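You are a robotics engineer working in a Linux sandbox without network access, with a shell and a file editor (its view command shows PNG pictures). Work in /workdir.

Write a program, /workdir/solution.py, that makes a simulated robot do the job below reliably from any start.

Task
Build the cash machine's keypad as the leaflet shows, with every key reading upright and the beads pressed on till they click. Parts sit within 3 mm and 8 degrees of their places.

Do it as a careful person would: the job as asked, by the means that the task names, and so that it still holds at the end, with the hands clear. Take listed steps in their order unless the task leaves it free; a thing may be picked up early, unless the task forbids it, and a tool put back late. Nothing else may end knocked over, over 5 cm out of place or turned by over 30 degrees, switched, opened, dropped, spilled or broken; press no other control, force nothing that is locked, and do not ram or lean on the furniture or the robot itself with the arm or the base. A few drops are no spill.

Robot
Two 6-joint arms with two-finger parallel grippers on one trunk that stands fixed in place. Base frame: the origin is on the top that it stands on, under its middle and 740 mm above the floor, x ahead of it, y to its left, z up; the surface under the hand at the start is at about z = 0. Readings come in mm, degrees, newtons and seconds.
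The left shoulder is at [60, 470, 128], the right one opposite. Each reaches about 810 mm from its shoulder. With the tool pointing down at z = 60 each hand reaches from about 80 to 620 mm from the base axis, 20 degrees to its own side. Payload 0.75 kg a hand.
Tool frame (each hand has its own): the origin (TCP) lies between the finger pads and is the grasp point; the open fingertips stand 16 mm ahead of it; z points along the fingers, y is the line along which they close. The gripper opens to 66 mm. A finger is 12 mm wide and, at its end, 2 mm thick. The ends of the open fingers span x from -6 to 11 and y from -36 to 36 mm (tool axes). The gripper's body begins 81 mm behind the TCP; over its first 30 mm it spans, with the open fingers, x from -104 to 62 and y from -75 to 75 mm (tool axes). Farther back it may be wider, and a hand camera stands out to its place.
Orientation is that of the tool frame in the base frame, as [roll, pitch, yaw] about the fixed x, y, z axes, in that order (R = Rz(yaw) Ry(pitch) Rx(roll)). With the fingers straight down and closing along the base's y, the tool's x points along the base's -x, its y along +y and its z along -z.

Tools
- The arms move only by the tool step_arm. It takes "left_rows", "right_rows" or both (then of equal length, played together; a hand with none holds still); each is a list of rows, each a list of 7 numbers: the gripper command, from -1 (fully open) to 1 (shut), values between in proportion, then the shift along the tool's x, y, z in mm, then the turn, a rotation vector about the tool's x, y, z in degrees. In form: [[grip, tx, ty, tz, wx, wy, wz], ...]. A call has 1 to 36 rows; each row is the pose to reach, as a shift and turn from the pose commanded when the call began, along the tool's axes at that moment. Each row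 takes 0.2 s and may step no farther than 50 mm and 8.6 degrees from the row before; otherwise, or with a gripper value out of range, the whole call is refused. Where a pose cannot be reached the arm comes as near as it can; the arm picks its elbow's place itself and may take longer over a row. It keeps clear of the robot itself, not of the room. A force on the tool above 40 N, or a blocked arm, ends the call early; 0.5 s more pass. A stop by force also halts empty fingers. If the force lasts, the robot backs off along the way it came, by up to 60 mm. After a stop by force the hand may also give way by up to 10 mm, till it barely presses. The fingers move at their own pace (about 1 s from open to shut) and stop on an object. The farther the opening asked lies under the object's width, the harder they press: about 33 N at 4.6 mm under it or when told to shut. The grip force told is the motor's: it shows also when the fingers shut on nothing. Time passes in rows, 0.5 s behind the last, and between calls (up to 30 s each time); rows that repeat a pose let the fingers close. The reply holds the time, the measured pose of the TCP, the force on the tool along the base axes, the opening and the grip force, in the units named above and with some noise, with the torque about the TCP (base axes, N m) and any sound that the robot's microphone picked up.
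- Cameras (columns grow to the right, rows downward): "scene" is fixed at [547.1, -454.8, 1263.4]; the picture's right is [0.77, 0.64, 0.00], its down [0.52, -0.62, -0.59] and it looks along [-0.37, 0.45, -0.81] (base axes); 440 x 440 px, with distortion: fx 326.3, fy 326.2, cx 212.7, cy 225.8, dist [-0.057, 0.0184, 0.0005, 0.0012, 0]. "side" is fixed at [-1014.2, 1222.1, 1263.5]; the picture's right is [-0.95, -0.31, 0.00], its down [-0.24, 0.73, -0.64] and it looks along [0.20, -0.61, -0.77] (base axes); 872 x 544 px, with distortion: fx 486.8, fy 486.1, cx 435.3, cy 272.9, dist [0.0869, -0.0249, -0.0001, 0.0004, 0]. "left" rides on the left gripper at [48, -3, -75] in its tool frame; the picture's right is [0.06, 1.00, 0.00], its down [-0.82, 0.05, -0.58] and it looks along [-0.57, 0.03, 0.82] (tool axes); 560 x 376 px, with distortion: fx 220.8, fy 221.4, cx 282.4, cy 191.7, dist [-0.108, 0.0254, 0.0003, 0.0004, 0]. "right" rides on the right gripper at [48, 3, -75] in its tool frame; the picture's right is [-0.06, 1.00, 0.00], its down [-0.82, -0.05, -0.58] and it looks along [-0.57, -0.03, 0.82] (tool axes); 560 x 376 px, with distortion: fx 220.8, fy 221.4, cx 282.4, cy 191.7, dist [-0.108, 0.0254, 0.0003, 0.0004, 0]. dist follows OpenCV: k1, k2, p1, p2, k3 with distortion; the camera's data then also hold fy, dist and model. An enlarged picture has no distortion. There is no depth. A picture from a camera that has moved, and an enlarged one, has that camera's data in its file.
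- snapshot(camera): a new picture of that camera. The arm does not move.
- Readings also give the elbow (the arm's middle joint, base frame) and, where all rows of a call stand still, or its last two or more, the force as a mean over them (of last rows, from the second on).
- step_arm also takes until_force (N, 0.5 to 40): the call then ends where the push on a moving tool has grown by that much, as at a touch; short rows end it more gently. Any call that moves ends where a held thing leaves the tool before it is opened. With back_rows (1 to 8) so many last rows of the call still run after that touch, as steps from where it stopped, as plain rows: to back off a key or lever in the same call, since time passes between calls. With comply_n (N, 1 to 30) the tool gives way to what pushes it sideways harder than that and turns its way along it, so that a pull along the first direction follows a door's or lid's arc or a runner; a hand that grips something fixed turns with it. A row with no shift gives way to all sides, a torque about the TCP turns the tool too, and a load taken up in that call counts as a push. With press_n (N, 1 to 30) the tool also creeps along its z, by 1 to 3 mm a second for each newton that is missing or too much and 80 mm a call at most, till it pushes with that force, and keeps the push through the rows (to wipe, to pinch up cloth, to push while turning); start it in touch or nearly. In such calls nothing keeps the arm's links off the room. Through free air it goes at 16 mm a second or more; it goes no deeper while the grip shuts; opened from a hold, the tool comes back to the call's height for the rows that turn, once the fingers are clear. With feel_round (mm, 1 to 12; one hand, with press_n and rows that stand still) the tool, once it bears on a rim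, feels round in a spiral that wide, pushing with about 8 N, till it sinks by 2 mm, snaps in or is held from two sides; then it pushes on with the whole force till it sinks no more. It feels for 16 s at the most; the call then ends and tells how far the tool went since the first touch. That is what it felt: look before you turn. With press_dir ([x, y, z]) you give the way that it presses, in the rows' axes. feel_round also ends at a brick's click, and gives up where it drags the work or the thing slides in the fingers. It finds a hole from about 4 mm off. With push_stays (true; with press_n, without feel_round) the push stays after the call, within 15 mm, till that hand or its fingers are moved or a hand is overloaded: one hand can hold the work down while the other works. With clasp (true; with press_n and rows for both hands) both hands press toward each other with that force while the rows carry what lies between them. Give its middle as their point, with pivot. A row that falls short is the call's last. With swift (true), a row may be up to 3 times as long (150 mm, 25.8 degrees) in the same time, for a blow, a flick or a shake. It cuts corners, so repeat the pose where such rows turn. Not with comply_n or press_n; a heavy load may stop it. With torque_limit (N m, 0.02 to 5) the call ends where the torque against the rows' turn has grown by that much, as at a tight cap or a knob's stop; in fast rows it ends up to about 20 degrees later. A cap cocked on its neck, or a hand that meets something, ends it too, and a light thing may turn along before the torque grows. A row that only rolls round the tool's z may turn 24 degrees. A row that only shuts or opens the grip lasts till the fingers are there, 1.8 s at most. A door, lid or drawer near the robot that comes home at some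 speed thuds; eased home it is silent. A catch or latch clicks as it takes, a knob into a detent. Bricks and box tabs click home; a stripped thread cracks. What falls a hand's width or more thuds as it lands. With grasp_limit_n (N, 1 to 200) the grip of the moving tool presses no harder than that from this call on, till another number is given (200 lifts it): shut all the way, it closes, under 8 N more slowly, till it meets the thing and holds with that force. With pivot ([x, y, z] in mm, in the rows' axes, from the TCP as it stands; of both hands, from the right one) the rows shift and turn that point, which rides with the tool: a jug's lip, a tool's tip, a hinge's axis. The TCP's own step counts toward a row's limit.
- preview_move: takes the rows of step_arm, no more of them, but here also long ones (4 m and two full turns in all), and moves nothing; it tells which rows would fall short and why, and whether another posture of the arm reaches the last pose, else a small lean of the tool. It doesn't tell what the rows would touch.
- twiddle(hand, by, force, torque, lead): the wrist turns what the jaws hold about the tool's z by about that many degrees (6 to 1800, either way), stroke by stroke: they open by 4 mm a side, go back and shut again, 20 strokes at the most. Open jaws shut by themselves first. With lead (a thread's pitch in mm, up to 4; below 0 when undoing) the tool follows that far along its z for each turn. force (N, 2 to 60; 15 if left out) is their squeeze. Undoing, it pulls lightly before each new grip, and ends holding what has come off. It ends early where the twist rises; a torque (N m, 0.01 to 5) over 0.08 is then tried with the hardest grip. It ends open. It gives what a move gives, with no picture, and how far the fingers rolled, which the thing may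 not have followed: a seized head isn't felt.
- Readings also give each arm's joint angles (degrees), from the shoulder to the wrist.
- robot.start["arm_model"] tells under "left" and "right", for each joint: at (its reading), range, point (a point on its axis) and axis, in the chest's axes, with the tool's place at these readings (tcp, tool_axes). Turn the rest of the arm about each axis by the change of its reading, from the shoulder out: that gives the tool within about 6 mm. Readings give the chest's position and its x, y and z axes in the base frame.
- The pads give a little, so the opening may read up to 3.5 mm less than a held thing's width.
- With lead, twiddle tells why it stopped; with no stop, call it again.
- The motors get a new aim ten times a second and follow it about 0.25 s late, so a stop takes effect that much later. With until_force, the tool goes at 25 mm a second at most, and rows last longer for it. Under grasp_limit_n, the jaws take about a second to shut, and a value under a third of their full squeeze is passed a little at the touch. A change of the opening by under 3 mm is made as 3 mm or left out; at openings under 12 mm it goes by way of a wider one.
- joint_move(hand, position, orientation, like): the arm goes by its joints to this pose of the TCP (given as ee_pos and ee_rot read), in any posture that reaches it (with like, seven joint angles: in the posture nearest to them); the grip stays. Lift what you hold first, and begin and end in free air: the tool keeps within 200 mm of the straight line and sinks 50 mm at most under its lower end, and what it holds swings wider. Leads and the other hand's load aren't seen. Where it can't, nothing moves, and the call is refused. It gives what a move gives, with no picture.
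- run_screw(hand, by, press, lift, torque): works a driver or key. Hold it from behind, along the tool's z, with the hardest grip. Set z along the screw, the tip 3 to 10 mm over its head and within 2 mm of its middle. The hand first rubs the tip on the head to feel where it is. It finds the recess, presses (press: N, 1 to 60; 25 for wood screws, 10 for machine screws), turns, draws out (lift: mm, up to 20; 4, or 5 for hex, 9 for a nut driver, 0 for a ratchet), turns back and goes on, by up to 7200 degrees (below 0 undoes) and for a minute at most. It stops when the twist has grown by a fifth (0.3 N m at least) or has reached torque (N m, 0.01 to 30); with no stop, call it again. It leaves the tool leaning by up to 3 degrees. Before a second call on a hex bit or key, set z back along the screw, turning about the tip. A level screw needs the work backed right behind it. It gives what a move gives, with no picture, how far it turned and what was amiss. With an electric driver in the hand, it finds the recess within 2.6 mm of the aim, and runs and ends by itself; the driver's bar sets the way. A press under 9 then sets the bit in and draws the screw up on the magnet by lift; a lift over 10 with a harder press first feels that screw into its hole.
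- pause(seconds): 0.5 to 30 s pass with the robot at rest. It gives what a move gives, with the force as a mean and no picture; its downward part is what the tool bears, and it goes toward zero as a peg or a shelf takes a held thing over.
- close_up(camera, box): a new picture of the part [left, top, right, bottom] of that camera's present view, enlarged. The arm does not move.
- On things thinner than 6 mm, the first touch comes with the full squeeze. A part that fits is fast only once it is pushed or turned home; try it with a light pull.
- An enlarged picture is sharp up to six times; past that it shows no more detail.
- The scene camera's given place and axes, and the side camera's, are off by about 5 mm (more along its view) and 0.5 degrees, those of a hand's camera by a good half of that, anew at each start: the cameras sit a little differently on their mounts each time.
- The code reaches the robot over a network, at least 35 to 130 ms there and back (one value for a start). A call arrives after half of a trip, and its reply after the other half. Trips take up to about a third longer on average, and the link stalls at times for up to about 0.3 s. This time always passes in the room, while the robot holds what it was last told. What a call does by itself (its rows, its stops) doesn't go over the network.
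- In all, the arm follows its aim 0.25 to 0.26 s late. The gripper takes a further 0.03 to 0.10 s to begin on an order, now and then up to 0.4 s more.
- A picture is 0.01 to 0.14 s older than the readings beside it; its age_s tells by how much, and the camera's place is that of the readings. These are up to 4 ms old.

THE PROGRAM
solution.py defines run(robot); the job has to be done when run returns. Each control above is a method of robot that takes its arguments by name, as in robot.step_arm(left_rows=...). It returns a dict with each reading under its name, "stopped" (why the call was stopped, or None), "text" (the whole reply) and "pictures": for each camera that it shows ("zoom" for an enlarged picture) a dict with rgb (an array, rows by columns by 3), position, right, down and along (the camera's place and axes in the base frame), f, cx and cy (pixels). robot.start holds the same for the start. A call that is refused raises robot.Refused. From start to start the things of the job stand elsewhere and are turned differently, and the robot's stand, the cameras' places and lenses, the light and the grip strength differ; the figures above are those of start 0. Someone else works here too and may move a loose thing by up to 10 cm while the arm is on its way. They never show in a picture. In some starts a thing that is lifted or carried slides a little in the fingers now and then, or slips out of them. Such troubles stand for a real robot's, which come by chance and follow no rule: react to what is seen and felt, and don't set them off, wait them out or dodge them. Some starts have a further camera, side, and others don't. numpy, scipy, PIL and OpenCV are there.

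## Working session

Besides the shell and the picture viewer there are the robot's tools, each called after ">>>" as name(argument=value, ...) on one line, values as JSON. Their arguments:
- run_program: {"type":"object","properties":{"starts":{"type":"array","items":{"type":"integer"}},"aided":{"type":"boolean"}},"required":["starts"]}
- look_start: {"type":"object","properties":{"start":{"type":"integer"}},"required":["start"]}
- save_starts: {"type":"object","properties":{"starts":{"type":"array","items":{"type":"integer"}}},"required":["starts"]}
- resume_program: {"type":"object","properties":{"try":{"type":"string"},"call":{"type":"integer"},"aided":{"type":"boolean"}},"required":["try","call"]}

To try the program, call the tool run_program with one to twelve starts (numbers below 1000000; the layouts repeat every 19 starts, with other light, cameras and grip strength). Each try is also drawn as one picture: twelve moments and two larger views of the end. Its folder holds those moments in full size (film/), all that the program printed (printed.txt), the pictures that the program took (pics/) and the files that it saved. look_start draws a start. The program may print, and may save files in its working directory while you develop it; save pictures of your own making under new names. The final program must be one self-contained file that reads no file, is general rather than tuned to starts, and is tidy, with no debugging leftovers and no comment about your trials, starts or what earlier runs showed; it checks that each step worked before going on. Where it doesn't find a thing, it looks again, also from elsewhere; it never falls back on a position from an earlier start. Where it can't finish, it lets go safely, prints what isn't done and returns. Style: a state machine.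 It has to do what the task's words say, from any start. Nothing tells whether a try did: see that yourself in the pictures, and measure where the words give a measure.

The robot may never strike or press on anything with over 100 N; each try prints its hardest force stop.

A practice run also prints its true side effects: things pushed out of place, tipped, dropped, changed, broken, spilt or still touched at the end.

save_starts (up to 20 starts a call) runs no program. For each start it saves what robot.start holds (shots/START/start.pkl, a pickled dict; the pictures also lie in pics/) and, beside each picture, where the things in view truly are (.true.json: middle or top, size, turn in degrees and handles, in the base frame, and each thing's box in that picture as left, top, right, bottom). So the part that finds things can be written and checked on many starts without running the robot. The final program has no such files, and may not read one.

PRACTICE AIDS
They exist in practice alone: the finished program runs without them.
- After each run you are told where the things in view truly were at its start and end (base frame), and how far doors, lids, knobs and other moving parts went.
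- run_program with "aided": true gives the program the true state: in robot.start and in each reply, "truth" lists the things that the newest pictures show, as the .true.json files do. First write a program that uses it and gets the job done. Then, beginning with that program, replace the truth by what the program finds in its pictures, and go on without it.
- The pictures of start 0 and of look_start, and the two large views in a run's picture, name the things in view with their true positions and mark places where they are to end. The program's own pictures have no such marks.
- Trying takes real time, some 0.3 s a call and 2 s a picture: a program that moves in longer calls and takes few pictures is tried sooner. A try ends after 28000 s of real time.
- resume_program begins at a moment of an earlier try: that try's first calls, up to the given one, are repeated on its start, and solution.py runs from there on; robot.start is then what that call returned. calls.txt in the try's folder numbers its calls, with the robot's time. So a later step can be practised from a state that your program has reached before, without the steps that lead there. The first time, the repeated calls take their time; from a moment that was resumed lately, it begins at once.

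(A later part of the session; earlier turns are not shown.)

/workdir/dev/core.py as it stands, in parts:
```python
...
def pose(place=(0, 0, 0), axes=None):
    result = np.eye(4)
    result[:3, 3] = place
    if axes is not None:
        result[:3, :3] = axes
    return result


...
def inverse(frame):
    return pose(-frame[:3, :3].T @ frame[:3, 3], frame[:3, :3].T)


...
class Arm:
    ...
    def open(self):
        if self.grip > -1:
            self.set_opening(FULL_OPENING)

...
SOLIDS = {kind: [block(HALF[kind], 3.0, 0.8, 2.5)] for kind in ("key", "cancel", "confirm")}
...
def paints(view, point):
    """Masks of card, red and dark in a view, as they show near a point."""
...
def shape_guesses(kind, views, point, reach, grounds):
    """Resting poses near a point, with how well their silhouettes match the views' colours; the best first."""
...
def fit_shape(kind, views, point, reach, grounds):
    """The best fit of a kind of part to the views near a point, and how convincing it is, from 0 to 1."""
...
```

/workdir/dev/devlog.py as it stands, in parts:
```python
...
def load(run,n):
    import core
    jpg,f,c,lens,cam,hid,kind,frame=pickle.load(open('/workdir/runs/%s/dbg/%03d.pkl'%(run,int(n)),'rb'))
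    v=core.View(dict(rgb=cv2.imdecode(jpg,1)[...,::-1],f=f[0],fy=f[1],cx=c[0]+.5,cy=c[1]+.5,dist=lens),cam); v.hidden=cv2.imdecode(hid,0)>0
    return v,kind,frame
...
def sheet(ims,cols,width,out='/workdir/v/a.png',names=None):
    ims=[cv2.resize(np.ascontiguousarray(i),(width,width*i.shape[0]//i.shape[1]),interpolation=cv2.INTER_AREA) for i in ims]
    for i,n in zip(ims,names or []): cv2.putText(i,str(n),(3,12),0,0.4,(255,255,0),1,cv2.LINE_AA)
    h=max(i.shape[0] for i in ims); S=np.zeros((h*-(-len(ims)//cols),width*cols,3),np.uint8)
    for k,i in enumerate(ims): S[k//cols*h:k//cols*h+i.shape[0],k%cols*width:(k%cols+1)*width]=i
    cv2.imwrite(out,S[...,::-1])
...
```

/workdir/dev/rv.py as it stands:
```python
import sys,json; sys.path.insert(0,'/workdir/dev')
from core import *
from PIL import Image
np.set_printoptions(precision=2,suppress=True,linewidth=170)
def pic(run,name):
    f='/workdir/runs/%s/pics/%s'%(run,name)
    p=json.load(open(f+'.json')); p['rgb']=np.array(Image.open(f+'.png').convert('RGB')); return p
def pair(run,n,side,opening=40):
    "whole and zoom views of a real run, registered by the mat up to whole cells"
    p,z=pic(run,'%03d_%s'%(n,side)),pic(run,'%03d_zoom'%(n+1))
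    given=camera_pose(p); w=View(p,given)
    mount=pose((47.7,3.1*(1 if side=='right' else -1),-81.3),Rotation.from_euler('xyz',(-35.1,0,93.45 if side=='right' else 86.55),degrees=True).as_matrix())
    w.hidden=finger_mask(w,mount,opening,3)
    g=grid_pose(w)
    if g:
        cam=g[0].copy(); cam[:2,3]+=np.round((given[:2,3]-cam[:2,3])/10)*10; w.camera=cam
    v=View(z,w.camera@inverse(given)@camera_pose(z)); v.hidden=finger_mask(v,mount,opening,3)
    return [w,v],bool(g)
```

```bash
cd /workdir; cat src/m_job.py
```

```text
# ---------------------------------------------------------------- carrying a part

class Hold:
    """A part between the fingers, and how it sits there."""

    SLIDES = [(0, 0, 0, 0, 0, 4), (0, 0, 0, 4, 0, 0), (0, 0, 0, -4, 0, 0), (0, 12, 0, 0, 0, 0), (0, -12, 0, 0, 0, 0),
              (0, 0, 0, 0, 0, 8), (0, 0, 0, 0, 0, -4)]

    def __init__(self, hands, part, stance, in_hand):
        self.hands, self.part, self.arm, self.origin = hands, part, stance.arm, stance
        self.exact = part.kind not in ("frame", "stick") and is_level(part.kind, stance.frame)
        squared = step_to(in_hand @ stance.grasp.tool @ pose(Z * TIP), pose(Z * TIP)) * (0, 1, 0, 1, 0, 1)
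        self.in_hand = nudged(pose(Z * TIP), squared) @ pose(-Z * TIP) @ inverse(stance.grasp.tool)

    @property
    def frame(self):
        return self.arm.tool @ self.in_hand

    @property
    def width(self):
        return self.origin.grasp.width

    def tool_for(self, frame):
        return frame @ inverse(self.in_hand)

    def look(self):
        """Measures how the part sits in the fingers; returns the views, a whole and an enlarged one."""
        kind, axes = self.part.kind, np.kron(np.eye(2), self.arm.tool[:3, :3])
        views = [self.hands.glance(self.arm, self.part.solids(self.frame)), self.arm.picture(self.frame[:3, 3], HALF[kind][0] + 22)]
        used = [view if kind == "frame" else view.masked(None) for view in views_of(kind, views)]
        fit = self._unslid(used) if kind == "stick" else self._unmoved(used) if self.exact else None
        if fit is None or fit.support < 0.75:
            spreads = np.diag([1.0, 4, 1.0, 2.5, 0.8, 2.0])
            free = refit(used, kind, self.frame, axes @ spreads ** 2 @ axes.T, self.SLIDES @ axes.T)
            if free and (fit is None or free.support > fit.support + 0.15):
                fit, self.exact = free, False
        if fit is None:
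            raise Trouble("the %s does not sit in the fingers as it should" % kind)
        self.in_hand = inverse(self.arm.tool) @ fit.pose
        log('   in hand', step_to(self.in_hand @ self.origin.grasp.tool, np.eye(4)))  #dbg
        return views

    def _unmoved(self, views):
        """Fit of a small part that sits as it was taken: its tilt and its distance from the camera, which one
        picture tells badly, are kept. None if it has moved."""
        sight = unit(self.frame[:3, 3] - views[-1].eye)
        closing = self.arm.tool[:3, 1]
        prior = np.eye(6)
        prior[:3, :3] -= 0.97 * np.outer(closing, closing)
        prior[3:, 3:] -= 0.999 * np.outer(sight, sight)
        fit = refit(views, self.part.kind, self.frame, prior, ())
        return fit if fit and norm(step_to(fit.pose, self.frame)[3:]) < 1.2 else None

    def _unslid(self, views):
        """Fit of the stick if its end is still where it was; a wide search may take the pocket's rim for that end."""
        def ends(view, frame):
            edges = part_edges("stick")(view, frame)
            return edges[np.abs(edges.along[:, 1]) > 0.7]

        fit = fit_edges(views, self.frame, part_edges("stick"), (1,) * 6, (1.2, 0.8, 0.5))
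        log('   unslid', fit.support, fit_edges(views, fit.pose, ends, (0.02,) * 6, (0.8,)).support, step_to(fit.pose, self.frame))  #dbg
        show(views[-1], "stick", fit.pose)  #dbg
        return fit if fit.support > 0.85 and fit_edges(views, fit.pose, ends, (0.02,) * 6, (0.8,)).support > 0.7 else None

    def carry(self, frame):
        load = apply(self.in_hand, load_points(self.part.kind))
        self.hands.travel(self.arm, self.tool_for(frame), load, self.hands.bench.terrain(self.part))

    def clearances(self, frame):
        """How far the fingertips and the rest of the hand are over the bench when the part has a pose."""
        terrain, tool = self.hands.bench.terrain(self.part), self.tool_for(frame)
        return [terrain.clearance(apply(tool, points), spread) for points, spread in zip(hand_points(self.width), (0, 3))]

    def set_down(self, stance):
        """Brings the part to rest as a stance has it; or tilted, if it has so turned in the fingers that the hand
        would not fit or reach."""
        frame = stance.frame
        if self.clearances(frame)[1] < 2 or self.arm.room(self.tool_for(frame)) < 0.3:
            frame = stance.tool @ self.in_hand
            frame = shifted(frame, Z * (lowest(self.part.kind, stance.frame) - lowest(self.part.kind, frame)))
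        self.carry(shifted(frame, 20 * Z))
        with contextlib.suppress(Trouble):
            self.look()
        self.arm.settle(self.tool_for(shifted(frame, 0.5 * Z)), 4.0, 1.0, 3)

    def lift(self):
        """Raises the part straight up and makes sure that it came along."""
        self.arm.slide(shifted(self.arm.tool, 22 * Z), 8)
        self.look()

    def lower(self):
        """Lowers the part onto whatever is under it."""
        gap = self.hands.bench.terrain(self.part).clearance(apply(self.frame, load_points(self.part.kind)), 0)
        self.arm.slide(shifted(self.arm.tool, -max(gap, 0) * Z), 6)


def views_of(kind, views):
    """Of a whole picture and an enlarged one, those that serve to fit a kind of part."""
    return views if kind in ("frame", "stick") else views[1:]


# ---------------------------------------------------------------- the job

ENTRY = {"switch": RECESS_DEPTH, "stick": RECESS_DEPTH, "frame": PEG_HEIGHT, "bead": PEG_HEIGHT - FRAME_THICKNESS,
         "key": FRAME_THICKNESS, "confirm": FRAME_THICKNESS, "cancel": FRAME_THICKNESS}
# Where a part is tried, toward the shoulder and across from its seat. A hand that bears down creeps away from its shoulder.
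ASIDE = [(0.4, 0), (0.4, 0), (1.2, 0), (0.6, 0.8), (0.6, -0.8), (-0.4, 0), (1.4, 0.8), (1.4, -0.8), (2, 0),
         (-0.3, 0.9), (-0.3, -0.9), (0.6, 1.6), (0.6, -1.6), (-1.2, 0), (1, 0), (0, 0)]


class State(enum.Enum):
    SURVEY, CHOOSE, PICK, STAGE, SEAT, PRESS, CHECK, DIAGNOSE, REVIEW, RECOVER, END = range(11)


class Job:
    """The state machine. Each state's method does one step, checks it, and names the next state."""

    def __init__(self, robot):
        self.bench = Bench()
        self.hands = Hands(robot, self.bench)
        self.scout = Scout(self.hands, self.bench)
        self.attempts = collections.Counter()
        self.failed = []
        self.losses = 0
        self.clicked = set()
        self.step = self.part = self.move = self.stance = self.hold = None

    def run(self, state=State.SURVEY):
        """Steps through the states. However the job ends, the hands let go and are parked."""
        while state is not State.END:
            checkpoint(self, state)  #dbg
            try:
                state = getattr(self, state.name.lower())()
            except Exception as trouble:
                print("Trouble at %s: %s" % (self.step or "the start", trouble))
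                log('TROUBLE', trouble if isinstance(trouble, Trouble) else __import__('traceback').format_exc())  #dbg
                state = State.RECOVER if self.allowed("recovery", 30) else State.END
        for action in ([self.hold.lower, self.let_go] if self.hold else []) + [self.hands.rest]:
                action()
        print("Not done: " + ", ".join(self.undone()) if self.undone() else "The keypad is built.")
        log('UNDONE', self.undone())  #dbg

    @property
    def arm(self):
        return self.move.pick.arm

    def allowed(self, what, limit):
        self.attempts[what] += 1
        return self.attempts[what] <= limit

    def unseated(self):
        seated = {part.name for part in self.bench.parts if part.seated}
        return [name for name in ORDER if name not in seated]

    def undone(self):
        silent = [name for name in ORDER if kind_of(name) == "bead" and name not in self.clicked | set(self.unseated())]
        return self.unseated() + [name + " (no click was heard)" for name in silent]

    def survey(self):
        """Charts the bench and finds the parts that are not known."""
        if not self.allowed(("survey", self.step), 5):
            return State.END
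        self.stance = None
        if not self.scout.survey():
            return State.SURVEY
        self.scout.inspect_leads()
        if self.losses or self.attempts["survey", self.step] > 2:
            self.scout.inspect_keypad()
        return State.CHOOSE

    def choose(self):
        """Plans the next move of the first part in the leaflet that is not seated."""
        self.stance = None
        if not self.unseated():
            return State.REVIEW
        self.step = self.unseated()[0]
        if self.scout.missing() and self.allowed(("search", self.losses), 1):
            return State.SURVEY
        self.bench.fallen = None
        if not self.allowed(self.step, 20):
            return State.END
        kind, seat = kind_of(self.step), self.bench.base @ seat_of(self.step)
        loose = [part for part in self.bench.parts if part.kind == kind and not part.seated]
        parts = [part for part in loose if part.name == self.step or kind == "bead"]
        if not parts:
            parts, seat = [part for part in loose if part.name is None], None
        strays = [part for part in self.bench.parts if not part.seated and self.bench.on_keypad(part.place)]
        if strays:
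            parts, seat = (strays[:1], seat) if strays[0] in parts else (strays[:1], None)
        for caution in (1.0, 0.7, 0.45, 0.2, 0.0):
            plan = functools.partial(Planner, self.hands.arms, self.bench, failed=self.failed, caution=caution)
            moves = [(move, part) for part in parts if (move := plan(part).move(seat))] or self.clearing_moves(plan, parts, seat)
            if moves:
                self.move, self.part = min(moves, key=lambda option: option[0].cost)
                log(' move', self.step, self.arm.side, 'final' if self.move.final else self.move.put.frame[:3, 3], 'cost', self.move.cost, 'lean', self.move.pick.grasp.lean, angle(self.move.pick.tool[:3, 2], -Z), 'gaps', self.move.pick.gap, self.move.put.gap, 'caution', caution)  #dbg
                return State.PICK
        log('NO MOVE', self.step, [part.place for part in parts])  #dbg
        for part in parts:
            self.bench.parts.remove(part)
        return State.SURVEY

    def clearing_moves(self, plan, parts, seat):
        """A move that takes a neighbour away, where the neighbours are what keeps the hand from a part."""
        for part in parts:
            near = sorted((other for other in self.bench.parts if not other.seated and other.kind != "frame"
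                           and 0 < norm(other.place - part.place) < 100), key=lambda other: norm(other.place - part.place))
            needed = next((count for count in range(1, len(near) + 1) if plan(part, gone=near[:count]).move(seat)), 0)
            for other in reversed(near[:needed]):
                if move := plan(other, avoid=part.place).move(None):
                    return [(move, other)]
        return []

    def lose(self, part, fell=False):
        self.losses += 1
        self.scout.relocate(part, fell)
        return State.CHOOSE

    def pick(self):
        """Looks at the part once more, takes it and lifts it."""
        arm, part = self.arm, self.part
        stance = self.stance = self.move.pick
        arm.set_opening(stance.opening)
        self.hands.travel(arm, stance.tool @ pose(-Z * STANDOFF))
        views = [self.hands.glance(arm), arm.picture(part.place, HALF[part.kind][0] + 22)]
        frame = fit_lying(views_of(part.kind, views), part.kind, stance.frame, self.bench.levels(part.place))
        if frame is None:
            return self.lose(part)
        if part.kind in PEN_INSET and frame[2, 2] > 0.8:
            score, name, upright = read_face(views[1], frame, part.kind)
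            log('   read', name, score)  #dbg
            if score > 0.75 and (name != part.name or norm(step_to(upright, frame)) > 1):
                self.bench.parts.remove(part)
                self.scout.add(Part(part.kind, upright, name))
                return State.CHOOSE
        change = step_to(frame, stance.frame)
        part.pose = stance.frame = frame
        if (norm(change[3:]) > 5 or norm(change[:3]) > 8) and self.allowed(("replan", part), 2):
            return State.CHOOSE
        self.attempts["replan", part] = 0
        self.close_in(stance)
        in_hand = inverse(arm.tool) @ frame
        arm.set_opening(0)
        log('   shut', arm.opening, stance.grasp.width)  #dbg
        if not -4 < arm.opening - stance.grasp.width < 2:
            arm.set_opening(stance.opening)
            raise Trouble("the fingers did not close on the %s" % part.kind)
        self.hold = Hold(self.hands, part, stance, in_hand)
        if part.kind == "frame":
            self.bench.suspect(part.solids()[0])
        self.hold.lift()
        self.stance = self.move.put
        return State.SEAT if self.move.final else State.STAGE

    def close_in(self, stance):
        """Brings the open fingers round a part; where they meet something, once more and less wide."""
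        arm = stance.arm
        for narrow in (False, True):
            arm.settle(stance.tool @ pose(-Z * 16), 1.5, 3, 2, 10)
            if narrow:
                stance.gap = 2.3
                arm.set_opening(stance.opening)
            arm.settle(stance.tool, 1.0, 1.0, 7)
            miss = step_to(arm.tool @ pose(Z * TIP), stance.tool @ pose(Z * TIP))
            log('   at grasp', miss)  #dbg
            if norm(miss[3:5]) < 3.5 and miss[5] < 3.5:
                return
        raise Trouble("something is in the fingers' way")

    def let_go(self, stance=None):
        """Opens the fingers as far as a stance has room for, and draws them back."""
        hold, self.hold = self.hold, None
        hold.part.pose = hold.frame
        hold.arm.set_opening((stance or hold.origin).opening)
        self.hands.withdraw()

    def stage(self):
        """Leaves the part on a free spot of the mat, from where another grasp or the other hand can go on."""
        part, frame = self.part, self.move.put.frame
        self.hold.set_down(self.move.put)
        log('   staged', step_to(self.hold.frame, frame))  #dbg
        if self.hold.frame[2, 3] > frame[2, 3] + 7:
            self.bench.suspect(apply(frame, CORNERS * (HALF[part.kind] + 15)))
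            raise Trouble("the spot for the %s is not free" % part.kind)
        self.let_go(self.move.put)
        frame = pose(part.place, levelled(frame)[:3, :3])
        part.pose = shifted(frame, Z * (MAT_TOP - lowest(part.kind, frame)))
        if part.kind == "key" and part.name is None:
            self.scout.relocate(part)
        return State.CHOOSE

    def find_seat(self, views, name, screens):
        """A seat's pose as the views show it, from the edges of the frame or the base that the screens do not hide."""
        if name == "frame":
            return self.bench.base @ seat_of(name)
        fit = self.bench.fit_plate(views, screens, (0.1, 0.1, 0.4, 1.5, 1.5, 0.5), (2.5, 1.5, 0.8, 0.5))
        plate = fit.pose if fit else self.bench.top_plate()[0]
        if name in RECESSES:
            return plate @ seat_of(name)
        if views[0].registered and fit and fit.support > 0.85 and norm((plate - self.bench.base)[:2, 3]) < 2.5:
            self.bench.part("frame").pose = flat(*plate[:2, 3], BASE_TOP + HALF["frame"][2], yaw_of(plate))
        return (self.bench.base if kind_of(name) == "bead" else plate @ inverse(seat_of("frame"))) @ seat_of(name)

    def line_up(self, offset):
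        """Brings the held part to an offset from its seat; returns the seat's pose."""
        hold = self.hold
        for _ in range(3):
            views = hold.look()
            seat = self.find_seat(views, self.step, self.part.solids(hold.frame))
            goal = hold.tool_for(shifted(seat, offset))
            miss = step_to(goal, self.arm.tool)
            log('   miss', miss)  #dbg
            if self.arm.room(goal) < -1:
                raise Trouble("the arm cannot hold the %s level over its seat" % self.part.kind)
            self.arm.settle(goal, 0.45 if self.part.kind in ("switch", "stick", "frame") else 0.6, 2.5, 6)
            log('   settled', step_to(goal, self.arm.tool))  #dbg
            if norm(miss[:3]) < 1.5 and norm(miss[3:5]) < 3:
                break
        return seat

    def seat(self):
        """Lowers the part into its seat; where it stays on the rim, it is lifted and tried a little aside."""
        arm, hold, kind = self.arm, self.hold, self.part.kind
        hover, push = Z * (ENTRY[kind] + 4), Z * (2.5 if kind in ("switch", "stick", "bead") else -0.3)
        seat = self.bench.base @ seat_of(self.step)
        if hold.clearances(seat)[0] < 0.2:
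            raise Trouble("the fingers sit too low on the %s" % kind)
        hold.carry(shifted(seat, hover + 5 * Z))
        self.hands.link.clicked, stops = False, []
        inward = unit((SHOULDER[arm.side] - seat[:3, 3]) * (1, 1, 0))
        for aside in np.array(ASIDE) @ [inward, np.cross(Z, inward)]:
            seat = self.line_up(hover + aside)
            arm.slide(hold.tool_for(shifted(seat, aside - push)), 4, True)
            log('   down', step_to(seat, hold.frame), arm.force)  #dbg
            stops.append(hold.frame[2, 3] - seat[2, 3])
            if stops[-1] < (np.clip(max(stops) - 2.1, 1.0, 2.5) if kind in RECESSES else 0.45 * ENTRY[kind]):
                break
            arm.slide(hold.tool_for(shifted(seat, hover)), 4)
        else:
            raise Trouble("the %s does not go into its seat" % kind)
        if kind == "bead":
            return State.PRESS
        self.let_go(self.move.put)
        return State.CHECK

    def press(self):
        """Pushes a bead home while it is held, or with the fingertips if it has been left without a click."""
        arm, held = self.arm, self.hold is not None
        if not held:
            axes = self.move.put.tool[:3, :3]
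            touch = np.array([np.clip(-40 * axes[2, 0], -4.5, 4.5), 0, TIP])
            tool = pose(apply(self.bench.base @ seat_of(self.step), Z * (HALF["bead"][2] + 2)) - axes @ touch, axes)
            self.hands.travel(arm, shifted(tool, 25 * Z))
            arm.set_opening(2 * BORE)
            self.hands.glance(arm)
            arm.settle(shifted(tool, 4 * Z), 0.7, 2.5)
            arm.slide(tool, 4, True)
        arm.push(26 if held else 32)
        if held:
            self.let_go(self.move.put)
        else:
            self.hands.withdraw()
            arm.set_opening(self.move.put.opening)
        return State.CHECK

    def measure(self, part, name):
        """Whether a part lies in a seat, and its pose (None if it is not seen there). It is looked at from where
        the hand is and, if that leaves doubt, from two more sides."""
        arm, kind, seat = self.hands.busy, part.kind, self.bench.base @ seat_of(name)
        radius, lenient, seen = HALF[kind][0] + 22, self.attempts["misfit", name] > 1, []
        for look in range(3):
            if look:
                toward = turn(Z * 120) @ unit((seen[-1].eye - seat[:3, 3]) * (1, 1, 0)) + 1.7 * Z
                views = self.hands.look_at(seat[:3, 3], radius, toward)
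            else:
                views = [self.hands.glance(arm), arm.picture(seat[:3, 3], radius)]
            correction = seat @ inverse(self.find_seat(views, name, part.solids(seat)))
            for view in views_of(kind, views):
                view.camera = correction @ view.camera
                seen.append(view)
            fit = refit(seen, kind, seat, (4, 4, 3, 2, 2, 2.5), sunk=0.0 if kind in ("frame", "bead") else ENTRY[kind] + 5)
            if fit:
                error = step_to(fit.pose, seat)
                log('CHECK', name, look, error)  #dbg
                height = 1.3 if kind in RECESSES and not lenient else 2.6
                if norm(error[:3]) < (7 if lenient or kind == "bead" else 4.5) and norm(error[3:5]) < 2.4 and error[5] < height:
                    return True, fit.pose
        return False, fit and fit.pose

    def check(self):
        """Makes sure that the part which was just left lies in its seat."""
        part, seat = self.part, self.bench.base @ seat_of(self.step)
        sits, frame = self.measure(part, self.step)
        if part.kind == "bead" and self.hands.link.clicked:
            self.clicked.add(self.step)
        elif not sits:
            self.attempts["misfit", self.step] += 1
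            if frame is None:
                return self.lose(part, True)
            part.pose = frame
            return State.CHOOSE
        elif part.kind == "bead":
            part.pose = seat
            return State.DIAGNOSE
        return self.accept(flat(*frame[:2, 3], seat[2, 3], yaw_of(frame)) if part.kind == "frame" else seat)

    def accept(self, frame):
        self.part.pose, self.part.name, self.part.seated = frame, self.step, True
        return State.CHOOSE

    def diagnose(self):
        """A bead that gave no click is pressed again, unless its narrow end is down: then it has to be turned over."""
        part = self.part
        evidence = self.scout.look_for_top(part.pose, unit((part.place - self.bench.base[:3, 3]) * (1, 1, 0)) + 0.35 * Z)
        log('   narrow end', evidence)  #dbg
        if evidence > -0.04 and self.allowed(("press", self.move.put), 2):
            return State.PRESS
        if evidence < 0.04 and self.allowed(("turn", self.step), 2):
            part.pose = part.pose @ OVER
            return State.CHOOSE
        return self.accept(part.pose)

    def review(self):
        """Looks at every key once more; one that has been disturbed is seated anew."""
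        if not self.allowed("review", 3):
            return State.END
        for name in reversed(KEY_SEATS):
            part = self.bench.part(name)
            if norm((self.hands.busy.tool[:3, 3] - part.place)[:2]) > 45:
                self.hands.look_at(part.place, 35)
            sits, frame = self.measure(part, name)
            if not sits:
                part.seated = False
                if frame is None:
                    return self.lose(part, True)
                part.pose = frame
                return State.CHOOSE
        return State.END

    def recover(self):
        """Frees the hand after a step went wrong: a part that is still held goes back, one that fell is looked for."""
        hold, stance, self.stance = self.hold, self.stance, None
        if hold:
            hold.arm.set_opening(0)
            log('   recover', hold.arm.opening, hold.frame[:3, 3])  #dbg
            if hold.arm.opening < 8:
                hold.part.pose, self.hold = hold.frame, None
                self.hands.withdraw()
                return self.lose(hold.part, True)
            if self.allowed(hold, 1):
                hold.lift()
                hold.set_down(hold.origin)
            elif self.allowed(hold, 3):
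                hold.lower()
            self.let_go()
        elif self.hands.busy:
            self.hands.withdraw()
        self.failed += [stance] if stance else []
        if stance and not self.allowed(("trouble", self.part), 2):
            return self.lose(self.part)
        return State.SURVEY if self.bench.base is None else State.CHOOSE


def run(robot):
    Job(robot).run()
```

```bash
cd /workdir/dev; cat > /tmp/t1.py <<'E'
from rv import *
import time
print(np.concatenate(SOLIDS['stick']).mean(0))
R='037_start813'
P=[pair(R,n,'left')[0] for n in (77,81)]
pt=np.array([452,174,18.])
for reach in (45,60,75):
    t=time.time(); m,f=fit_shape('stick',[p[0] for p in P],pt,reach,[8.0]); print(reach,m,f and f.pose[:3,3],time.time()-t)
m,f=fit_shape('key',[p[1] for p in P],pt,20,[8.0]); print(m,f.pose[:3,3])
E
PYTHONPATH=. python3 /tmp/t1.py
```

```text
Traceback (most recent call last):
  File "/tmp/t1.py", line 1, in <module>
    from rv import *
  File "/workdir/dev/rv.py", line 2, in <module>
    from core import *
  File "/workdir/dev/core.py", line 20, in <module>
    import cv2
ModuleNotFoundError: No module named 'cv2'
```

```bash
cd /workdir; cat src/k_grasp.py
```

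```text
# ---------------------------------------------------------------- planning grasps

STEEPEST_PUT = 40


@dataclass(eq=False)
class Grasp:
    """The tool's pose in a part's frame, the width between the fingers, and the lean from the part's axis."""
    tool: np.ndarray
    width: float
    lean: float
    cost: float


@dataclass(eq=False)
class Stance:
    """A way for an arm to take or leave a part that has the pose frame; gap is the fingers' room on each side."""
    arm: Arm
    grasp: Grasp
    frame: np.ndarray
    gap: float
    cost: float

    @property
    def tool(self):
        return self.frame @ self.grasp.tool

    @property
    def opening(self):
        return min(self.grasp.width + 2 * self.gap, FULL_OPENING)


@dataclass
class Move:
    """One carry of a part: to its seat, or to a free spot from which it can go on."""
    pick: Stance
    put: Stance
    cost: float
    final: bool


def grasps_at(tip, axis, width, leans, cost, backs=(0, 2.5), down=-Z):
    """Grasps with the fingertips at a point of a part, closing along an axis, leaning about it from the way down."""
    grasps = []
    for closing, lean, back in itertools.product((axis, -axis), sorted({*leans, *np.negative(leans)}), backs):
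        along = turn(closing * lean) @ down
        tool = pose(tip - (TIP + back) * along, np.c_[np.cross(closing, along), closing, along])
        grasps.append(Grasp(tool, width, math.copysign(round(angle(along, -Z)), lean), cost + 2 * back))
    return grasps


@functools.cache
def grasps_of(kind):
    """Ways to hold a kind of part: by its sides or, where it lies, by its top and bottom."""
    half, leans = HALF[kind], (0, 10, 20, 30, 40, 50, 60, 75, 90, 105, 117, 130, 140)
    if kind == "frame":
        webs = 2 * (KEY_PITCH - HALF["key"][0] - PLAY)
        return [grasp for seat, axis, cost in (("5", X, 4), ("5", Y, 4), ("6", X, 0))
                for grasp in grasps_at((0, KEY_SEATS[seat][1], -1.5), axis, webs, (0, 8, 16), cost, (0, 1))]
    if kind == "stick":
        grasps = grasps_at(-Z, Y, 18, leans[:5], 0)
        grasps += [grasp for y in (-3, 3) for grasp in grasps_at((0, y, -4.5), X, 30, (62,), 10, (0,)) if y * grasp.tool[1, 2] < 0]
        grasps += grasps_at(-2 * Z, X, 30, (135,), 10, (0,))
    elif kind == "bead":
        grasps = [grasp for yaw in range(0, 180, 30) for grasp in grasps_at(0 * Z, turn(Z * yaw) @ X, 17, leans, 5, (-2.5, 0))]
    else:
        grasps = [grasp for axis in (X, Y)
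                  for grasp in grasps_at(0.5 * Z, axis, 2 * half @ axis, leans, 0.3 * (half @ axis - half[1]))]
    heights = np.concatenate(SOLIDS[kind])[:, 2]
    for down in (Y, -Y) if kind == "stick" else (X, -X, Y, -Y):
        grasps += grasps_at(Z * (heights.max() + heights.min()) / 2, Z, np.ptp(heights), (0, 15, 30), 15, (0,), down)
    return grasps


def symmetries(kind):
    """Turns of a part after which it looks and fits the same."""
    return [pose(axes=turn(Z * yaw)) for yaw in range(0, 360, {"bead": 30, "switch": 90}.get(kind, 360))]


def strain(arm, tools):
    """How awkward tool poses are for an arm; endless where they are out of the question."""
    spare, guard = room(arm.side, *joints_for(arm.side, tools)), foot_room(arm.side, tools)
    lean = np.degrees(np.arccos(np.clip(-tools[..., 2, 2], -1, 1)))
    cost = 0.2 * lean + 0.004 * lean ** 2 + (10 - spare).clip(0) + 0.2 * (30 - guard).clip(0)
    return np.where((spare > -4) & (guard > -25) & (lean < 52), cost, np.inf)


class Planner:
    """Finds the moves that bring a part to its seat, given what stands on the bench and which stances have failed.
    It can take some parts as gone, and keep the spots on which it leaves the part far from a place."""

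    def __init__(self, arms, bench, part, failed=(), caution=1.0, gone=(), avoid=None):
        self.arms, self.bench, self.part, self.failed, self.avoid = arms, bench, part, failed, avoid
        self.terrain = bench.terrain(part, *gone, caution=caution)
        self.checked = {}

    def stance(self, arm, grasp, frame):
        """The stance with the most room for the fingers, or None if the hand does not fit or reach there."""
        tool = frame @ grasp.tool
        key = (arm.side, grasp.width, *np.round(tool[:3], 2).ravel())
        if key not in self.checked:
            self.checked[key] = self._finger_room(arm, tool, grasp.width)
        if self.checked[key] is None:
            return None
        gap, cost = self.checked[key]
        cost += 25 * sum(other.arm is arm and norm(step_to(other.tool, tool)) < 14 for other in self.failed)
        return Stance(arm, grasp, frame, gap, cost + float(strain(arm, tool)))

    def _finger_room(self, arm, tool, width):
        way = [tool @ pose(-Z * back) for back in (0, 6, 13, 22, STANDOFF)]
        body = np.concatenate([apply(frame, hand_points(width + 10)[1]) for frame in way[::4]])
        tight = next((cost for spread, cost in ((14, 0), (7, 8)) if self.terrain.clearance(body, spread) > spread / 2), None)
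        if tight is None:
            return None
        for gap, spread, cost in ((7, 5, 0), (5, 3, 2), (4, 2, 5), (3, 1, 10)):
            tips = np.concatenate([apply(frame, hand_points(min(width + 2 * gap, FULL_OPENING))[0]) for frame in way]
                                  + [apply(tool, hand_points(width)[0])])
            clearance = self.terrain.clearance(tips, spread)
            if clearance > 0.9:
                spare = min(arm.room(frame) for frame in (tool, way[-1], shifted(tool, STANDOFF * Z)))
                if spare > 1.5 and arm.clears_foot(way[::-1]):
                    return gap, tight + cost + 2 * max(3 - clearance, 0) + max(6 - spare, 0)
                return None
        return None

    def stances(self, frames, steepest=180):
        """All stances at a part in one of these poses."""
        grasps = [grasp for grasp in grasps_of(self.part.kind) if abs(grasp.lean) <= steepest]
        tools = np.array([grasp.tool for grasp in grasps])
        found = [self.stance(arm, grasps[index], frame) for arm in self.arms for frame in frames
                 for index in np.flatnonzero(strain(arm, frame @ tools) < np.inf)]
        return [stance for stance in found if stance]

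    def move(self, seat):
        """The best next move of the part toward a seat (None: only stand it upright), or None."""
        picks = self.stances([self.part.pose @ symmetry for symmetry in symmetries(self.part.kind)])
        height = -0.5 if self.part.kind in RECESSES else 1.0
        puts = [] if seat is None else self.stances([shifted(seat, height * Z)], steepest=30)
        for put in puts:
            put.cost += 0.02 * put.grasp.lean ** 2 + 2 * put.grasp.cost
        by_grasp = {(put.arm, put.grasp): put for put in puts}
        moves = [Move(pick, put, pick.cost + put.cost, True) for pick in picks
                 if (put := by_grasp.get((pick.arm, pick.grasp)))]
        best = min(moves, key=lambda move: move.cost, default=None)
        if not picks or self.part.kind == "frame" or (best and best.cost < 35 + min(put.cost for put in puts)):
            return best
        anyhow = [Stance(arm, grasp, None, 0, grasp.cost) for arm in self.arms for grasp in grasps_of(self.part.kind)]
        onward = puts or [stance for stance in anyhow if stance.grasp.lean == 0]
        upright = [pick for pick in picks if abs(pick.grasp.lean) <= 62]
        staged = self._staged(upright, onward, [np.eye(3)])
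        if best or staged:
            return min(filter(None, (best, staged)), key=lambda move: move.cost)
        lying = [turn(way * 90) for way in (X, -X, Y, -Y)][:2 if self.part.kind == "stick" else 4]
        return self._staged(picks, [stance for stance in anyhow if 50 <= abs(stance.grasp.lean) <= 62], lying)

    def _free_spots(self, attitudes):
        """Poses on open mat in which the part could be left."""
        (near, right), (far, left) = self.bench.mat
        spots = [(x, y, 0) for x in np.arange(near + 20, far - 19, 20.0) for y in np.arange(right + 20, left - 19, 20.0)]
        spots = np.array(spots)[self.terrain.heights(np.array(spots), 24) <= MAT_TOP]
        if self.avoid is not None:
            spots = spots[np.linalg.norm(spots - self.avoid, axis=1) > 130]
        points, frames = load_points(self.part.kind), []
        for attitude, yaw in itertools.product(attitudes, range(0, 360, 30 if len(attitudes) == 1 else 90)):
            axes = turn(Z * yaw) @ attitude
            turned = points @ axes.T
            free = self.terrain.heights(spots[:, None] + turned, 8).max(1) <= MAT_TOP
            frames += [pose(spot + Z * (MAT_TOP - turned[:, 2].min()), axes) for spot in spots[free]]
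        return np.array(frames).reshape(-1, 4, 4)

    def _tipped(self, grasp, attitude):
        """Change of a part's pose in which it is put down tipped, to fall level, where the hand would lean too far."""
        lying = angle(attitude[:, 2], Z)
        excess = abs(grasp.lean) - lying - STEEPEST_PUT
        if excess <= 0:
            return np.eye(4)
        way, points = grasp.tool[:3, 1] * math.copysign(1, grasp.lean), SOLIDS[self.part.kind][0]
        up, axes = turn(way * lying) @ Z, turn(way * -excess)
        return pose(up * ((points @ up).min() - (points @ axes.T @ up).min()), axes)

    def _staged(self, picks, onward, attitudes):
        """The best move to a free spot at which one of the onward stances can take the part up."""
        frames = self._free_spots(attitudes)
        picks, onward = cheapest(picks, 40), cheapest(onward, 40)
        if not (picks and onward and len(frames)):
            return None
        tips = [self._tipped(pick.grasp, attitudes[0]) for pick in picks]
        first = np.array([pick.cost + pick.grasp.cost + strain(pick.arm, frames @ (tip @ pick.grasp.tool))
                          for pick, tip in zip(picks, tips)])
        second = np.array([stance.cost + strain(stance.arm, frames @ stance.grasp.tool) for stance in onward])
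        extra = 25 + 0.02 * np.linalg.norm(frames[:, :3, 3] - self.part.place, axis=1)
        extra += 8 * (self.terrain.heights(frames[:, :3, 3], 40) > MAT_TOP)
        total, best = first.min(0) + second.min(0) + extra, None
        for index in np.argsort(total):
            if total[index] == np.inf or (best and total[index] > best.cost - 3):
                break
            frame = frames[index]
            puts = [(picks[k].cost + picks[k].grasp.cost + put.cost, picks[k], put) for k in np.argsort(first[:, index])[:3]
                    if first[k, index] < np.inf and (put := self.stance(picks[k].arm, picks[k].grasp, frame @ tips[k]))]
            takes = [onward[k].cost + take.cost for k in np.argsort(second[:, index])[:3]
                     if puts and second[k, index] < np.inf and (take := self.stance(onward[k].arm, onward[k].grasp, frame))]
            if takes:
                cost, pick, put = min(puts, key=lambda option: option[0])
                if best is None or cost + min(takes) + extra[index] < best.cost:
                    best = Move(pick, put, cost + min(takes) + extra[index], False)
        return best


def cheapest(stances, count):
    """So many of the cheapest stances that differ in arm or grasp, taken in turn from each arm and lean."""
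    groups = {}
    for stance in sorted(stances, key=lambda stance: stance.cost + stance.grasp.cost):
        groups.setdefault((stance.arm, stance.grasp.lean), {}).setdefault(stance.grasp, stance)
    turns = itertools.zip_longest(*(group.values() for group in groups.values()))
    return [stance for row in turns for stance in row if stance][:count]


@functools.cache
def load_points(kind):
    """Points all over a part."""
    return np.concatenate([box_points(solid.min(0), solid.max(0), 12) for solid in SOLIDS[kind]])
```

```bash
cd /workdir/dev; echo $PYTHONPATH; PYTHONPATH=.:$PYTHONPATH python3 /tmp/t1.py
```

```text
[-23.7   -0.     6.38]Traceback (most recent call last):
  File "/tmp/t1.py", line 5, in <module>
    P=[pair(R,n,'left')[0] for n in (77,81)]
       ~~~~^^^^^^^^^^^^
  File "/workdir/dev/rv.py", line 10, in pair
    p,z=pic(run,'%03d_%s'%(n,side)),pic(run,'%03d_zoom'%(n+1))
        ~~~^^^^^^^^^^^^^^^^^^^^^^^^
  File "/workdir/dev/rv.py", line 7, in pic
    p=json.load(open(f+'.json')); p['rgb']=np.array(Image.open(f+'.png').convert('RGB')); return p
                ~~~~^^^^^^^^^^^
FileNotFoundError: [Errno 2] No such file or directory: '/workdir/runs/037_start813/pics/077_left.json'
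```

```bash
cd /workdir/dev; ls ../runs/037_start813/pics | grep '^0[78].*png' | tr '\n' ' '; sed -i 's/(77,81)/(79,83)/' /tmp/t1.py;  PYTHONPATH=.:$PYTHONPATH python3 /tmp/t1.py
```

```text
070_zoom.png 073_right.png 074_zoom.png 079_left.png 080_zoom.png 083_left.png 084_zoom.png 086_left.png 087_zoom.png 089_left.png [-23.7   -0.     6.38]
45 0.0 None 0.6292388439178467
60 0.0 None 0.7503180503845215
75 0.0 None 0.28246021270751953Traceback (most recent call last):
  File "/tmp/t1.py", line 9, in <module>
    m,f=fit_shape('key',[p[1] for p in P],pt,20,[8.0]); print(m,f.pose[:3,3])
                                                                ^^^^^^
AttributeError: 'NoneType' object has no attribute 'pose'
```

```bash
cd /workdir/dev; cat > /tmp/t1.py <<'E'
from rv import *
import devlog,time
R='037_start813'
def both(n,k):
    (w,v),_=pair(R,n,'left'); d=devlog.load(R,k)[0]
    fix=d.camera@inverse(v.camera); w.camera=fix@w.camera; v.camera=d.camera
    return w,v
P=[both(79,5),both(83,6)]
pt=np.array([452,174,18.])
for reach in (45,60,75):
    t=time.time(); m,f=fit_shape('stick',[p[0] for p in P],pt,reach,[8.0]); print(reach,m,f and f.pose[:3,3],f and f.support,time.time()-t)
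    print([round(g[0],2) for g in shape_guesses('stick',[p[0] for p in P],pt,reach,[8.0])[:5]])
m,f=fit_shape('key',[p[1] for p in P],pt,20,[8.0]); print(m,f.pose[:3,3])
devlog.sheet([p[0].rgb.astype(np.uint8) for p in P]+[(paints(p[0],pt)*255).astype(np.uint8) for p in P],2,560)
E
PYTHONPATH=.:$PYTHONPATH python3 /tmp/t1.py
```

```text
45 0.0 None None 0.6180708408355713
[0.36, 0.34, 0.33, 0.33, 0.33]
60 0.0 None None 0.7159652709960938
[0.36, 0.34, 0.33, 0.33, 0.33]
75 0.0 None None 0.27674412727355957
[0.36, 0.36, 0.36, 0.36, 0.35]
0.3393809645243102 [447.97 176.49  19.59]
```

View /workdir/v/a.png

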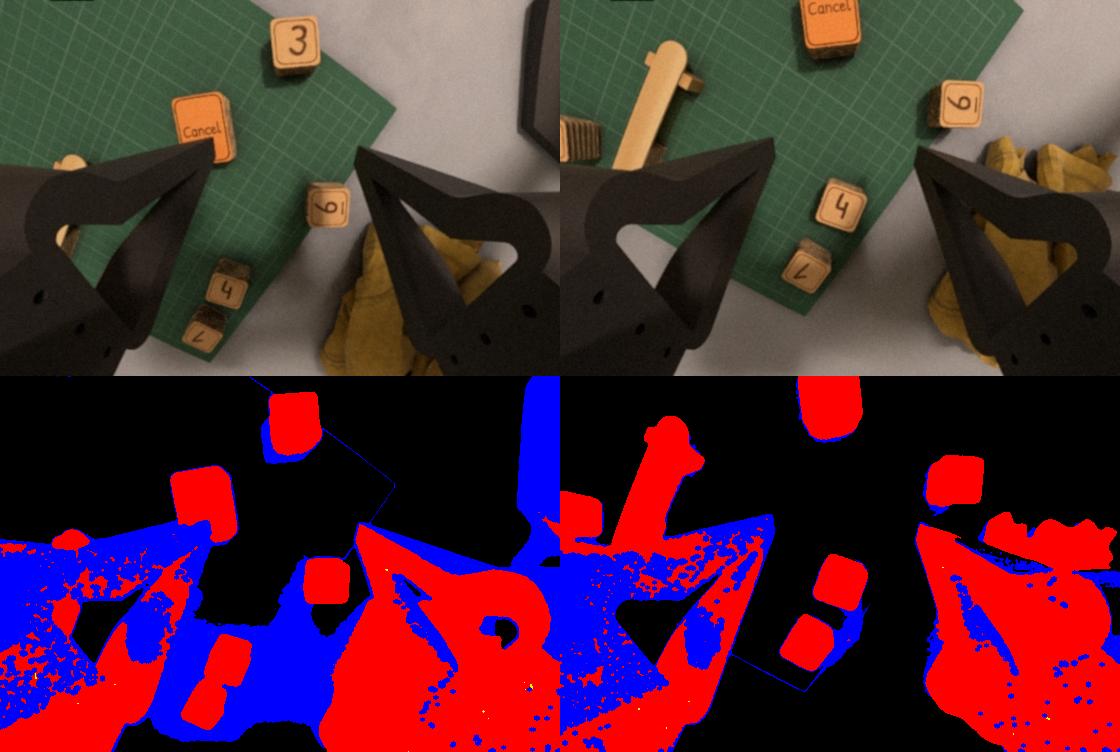

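```bash
cd /workdir/dev; cat >> rv.py <<'E'
def both(run,k):
    "whole and zoom view that belong to debug picture k, with the registered camera"
    import devlog,glob
    d=devlog.load(run,k)[0]; small=lambda im:cv2.resize(im.astype(np.uint8),(28,19),interpolation=cv2.INTER_AREA).astype(float)
    best=None
    for f in glob.glob('/workdir/runs/%s/pics/*_zoom.json'%run):
        j=json.load(open(f))
        if abs(j['f']-d.focal[0])<0.5:
            e=np.abs(small(np.array(Image.open(f[:-5]+'.png').convert('RGB')))-small(d.rgb)).mean()
            if best is None or e<best[0]: best=(e,int(f.split('/')[-1].split('_')[0]))
    n=best[1]-1
    side='left' if glob.glob('/workdir/runs/%s/pics/%03d_left.json'%(run,n)) else 'right'
    (w,v),_=pair(run,n,side); w.camera=d.camera@inverse(v.camera)@w.camera; v.camera=d.camera
    return w,v
E
cat > /tmp/t1.py <<'E'
from rv import *
import devlog,time
R='037_start813'
P=[both(R,5),both(R,6)]
pt=np.array([452,174,18.])
for reach in (45,60,75):
    t=time.time(); m,f=fit_shape('stick',[p[0] for p in P],pt,reach,[8.0]); print(reach,m,f and f.pose[:3,3],f and f.support,time.time()-t)
    print([round(g[0],2) for g in shape_guesses('stick',[p[0] for p in P],pt,reach,[8.0])[:5]])
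m,f=fit_shape('key',[p[1] for p in P],pt,20,[8.0]); print(m,f.pose[:3,3])
Q=[both(R,k) for k in (11,12,13)]
for a,b in ((0,1),(0,2),(1,2)):
    m,f=fit_shape('stick',[Q[a][0],Q[b][0]],np.array([404,162,18.]),45,[8.0]); print(m,f and f.pose[:3,3],f and f.support)
E
PYTHONPATH=.:$PYTHONPATH python3 /tmp/t1.py
```

```text
45 0.35247569352808134 [446.59 161.31  17.76] 0.7323943661971831 0.8735902309417725
[0.52, 0.5, 0.49, 0.48, 0.48]
60 0.35247569352808134 [446.59 161.31  17.76] 0.7323943661971831 0.9814517498016357
[0.52, 0.5, 0.49, 0.48, 0.48]
75 0.3524756826145548 [446.59 161.31  17.76] 0.7323943661971831 0.4865915775299072
[0.52, 0.5, 0.49, 0.48, 0.48]
0.3175852227210999 [440.57 163.81  19.18]
0.7152640084316443 [441.3  163.4   15.89] 0.9972527472527473
0.5344961567928916 [441.71 162.9   15.67] 0.8421052631578947
0.5422700635283938 [441.63 163.24  15.6 ] 0.8670360110803325
```

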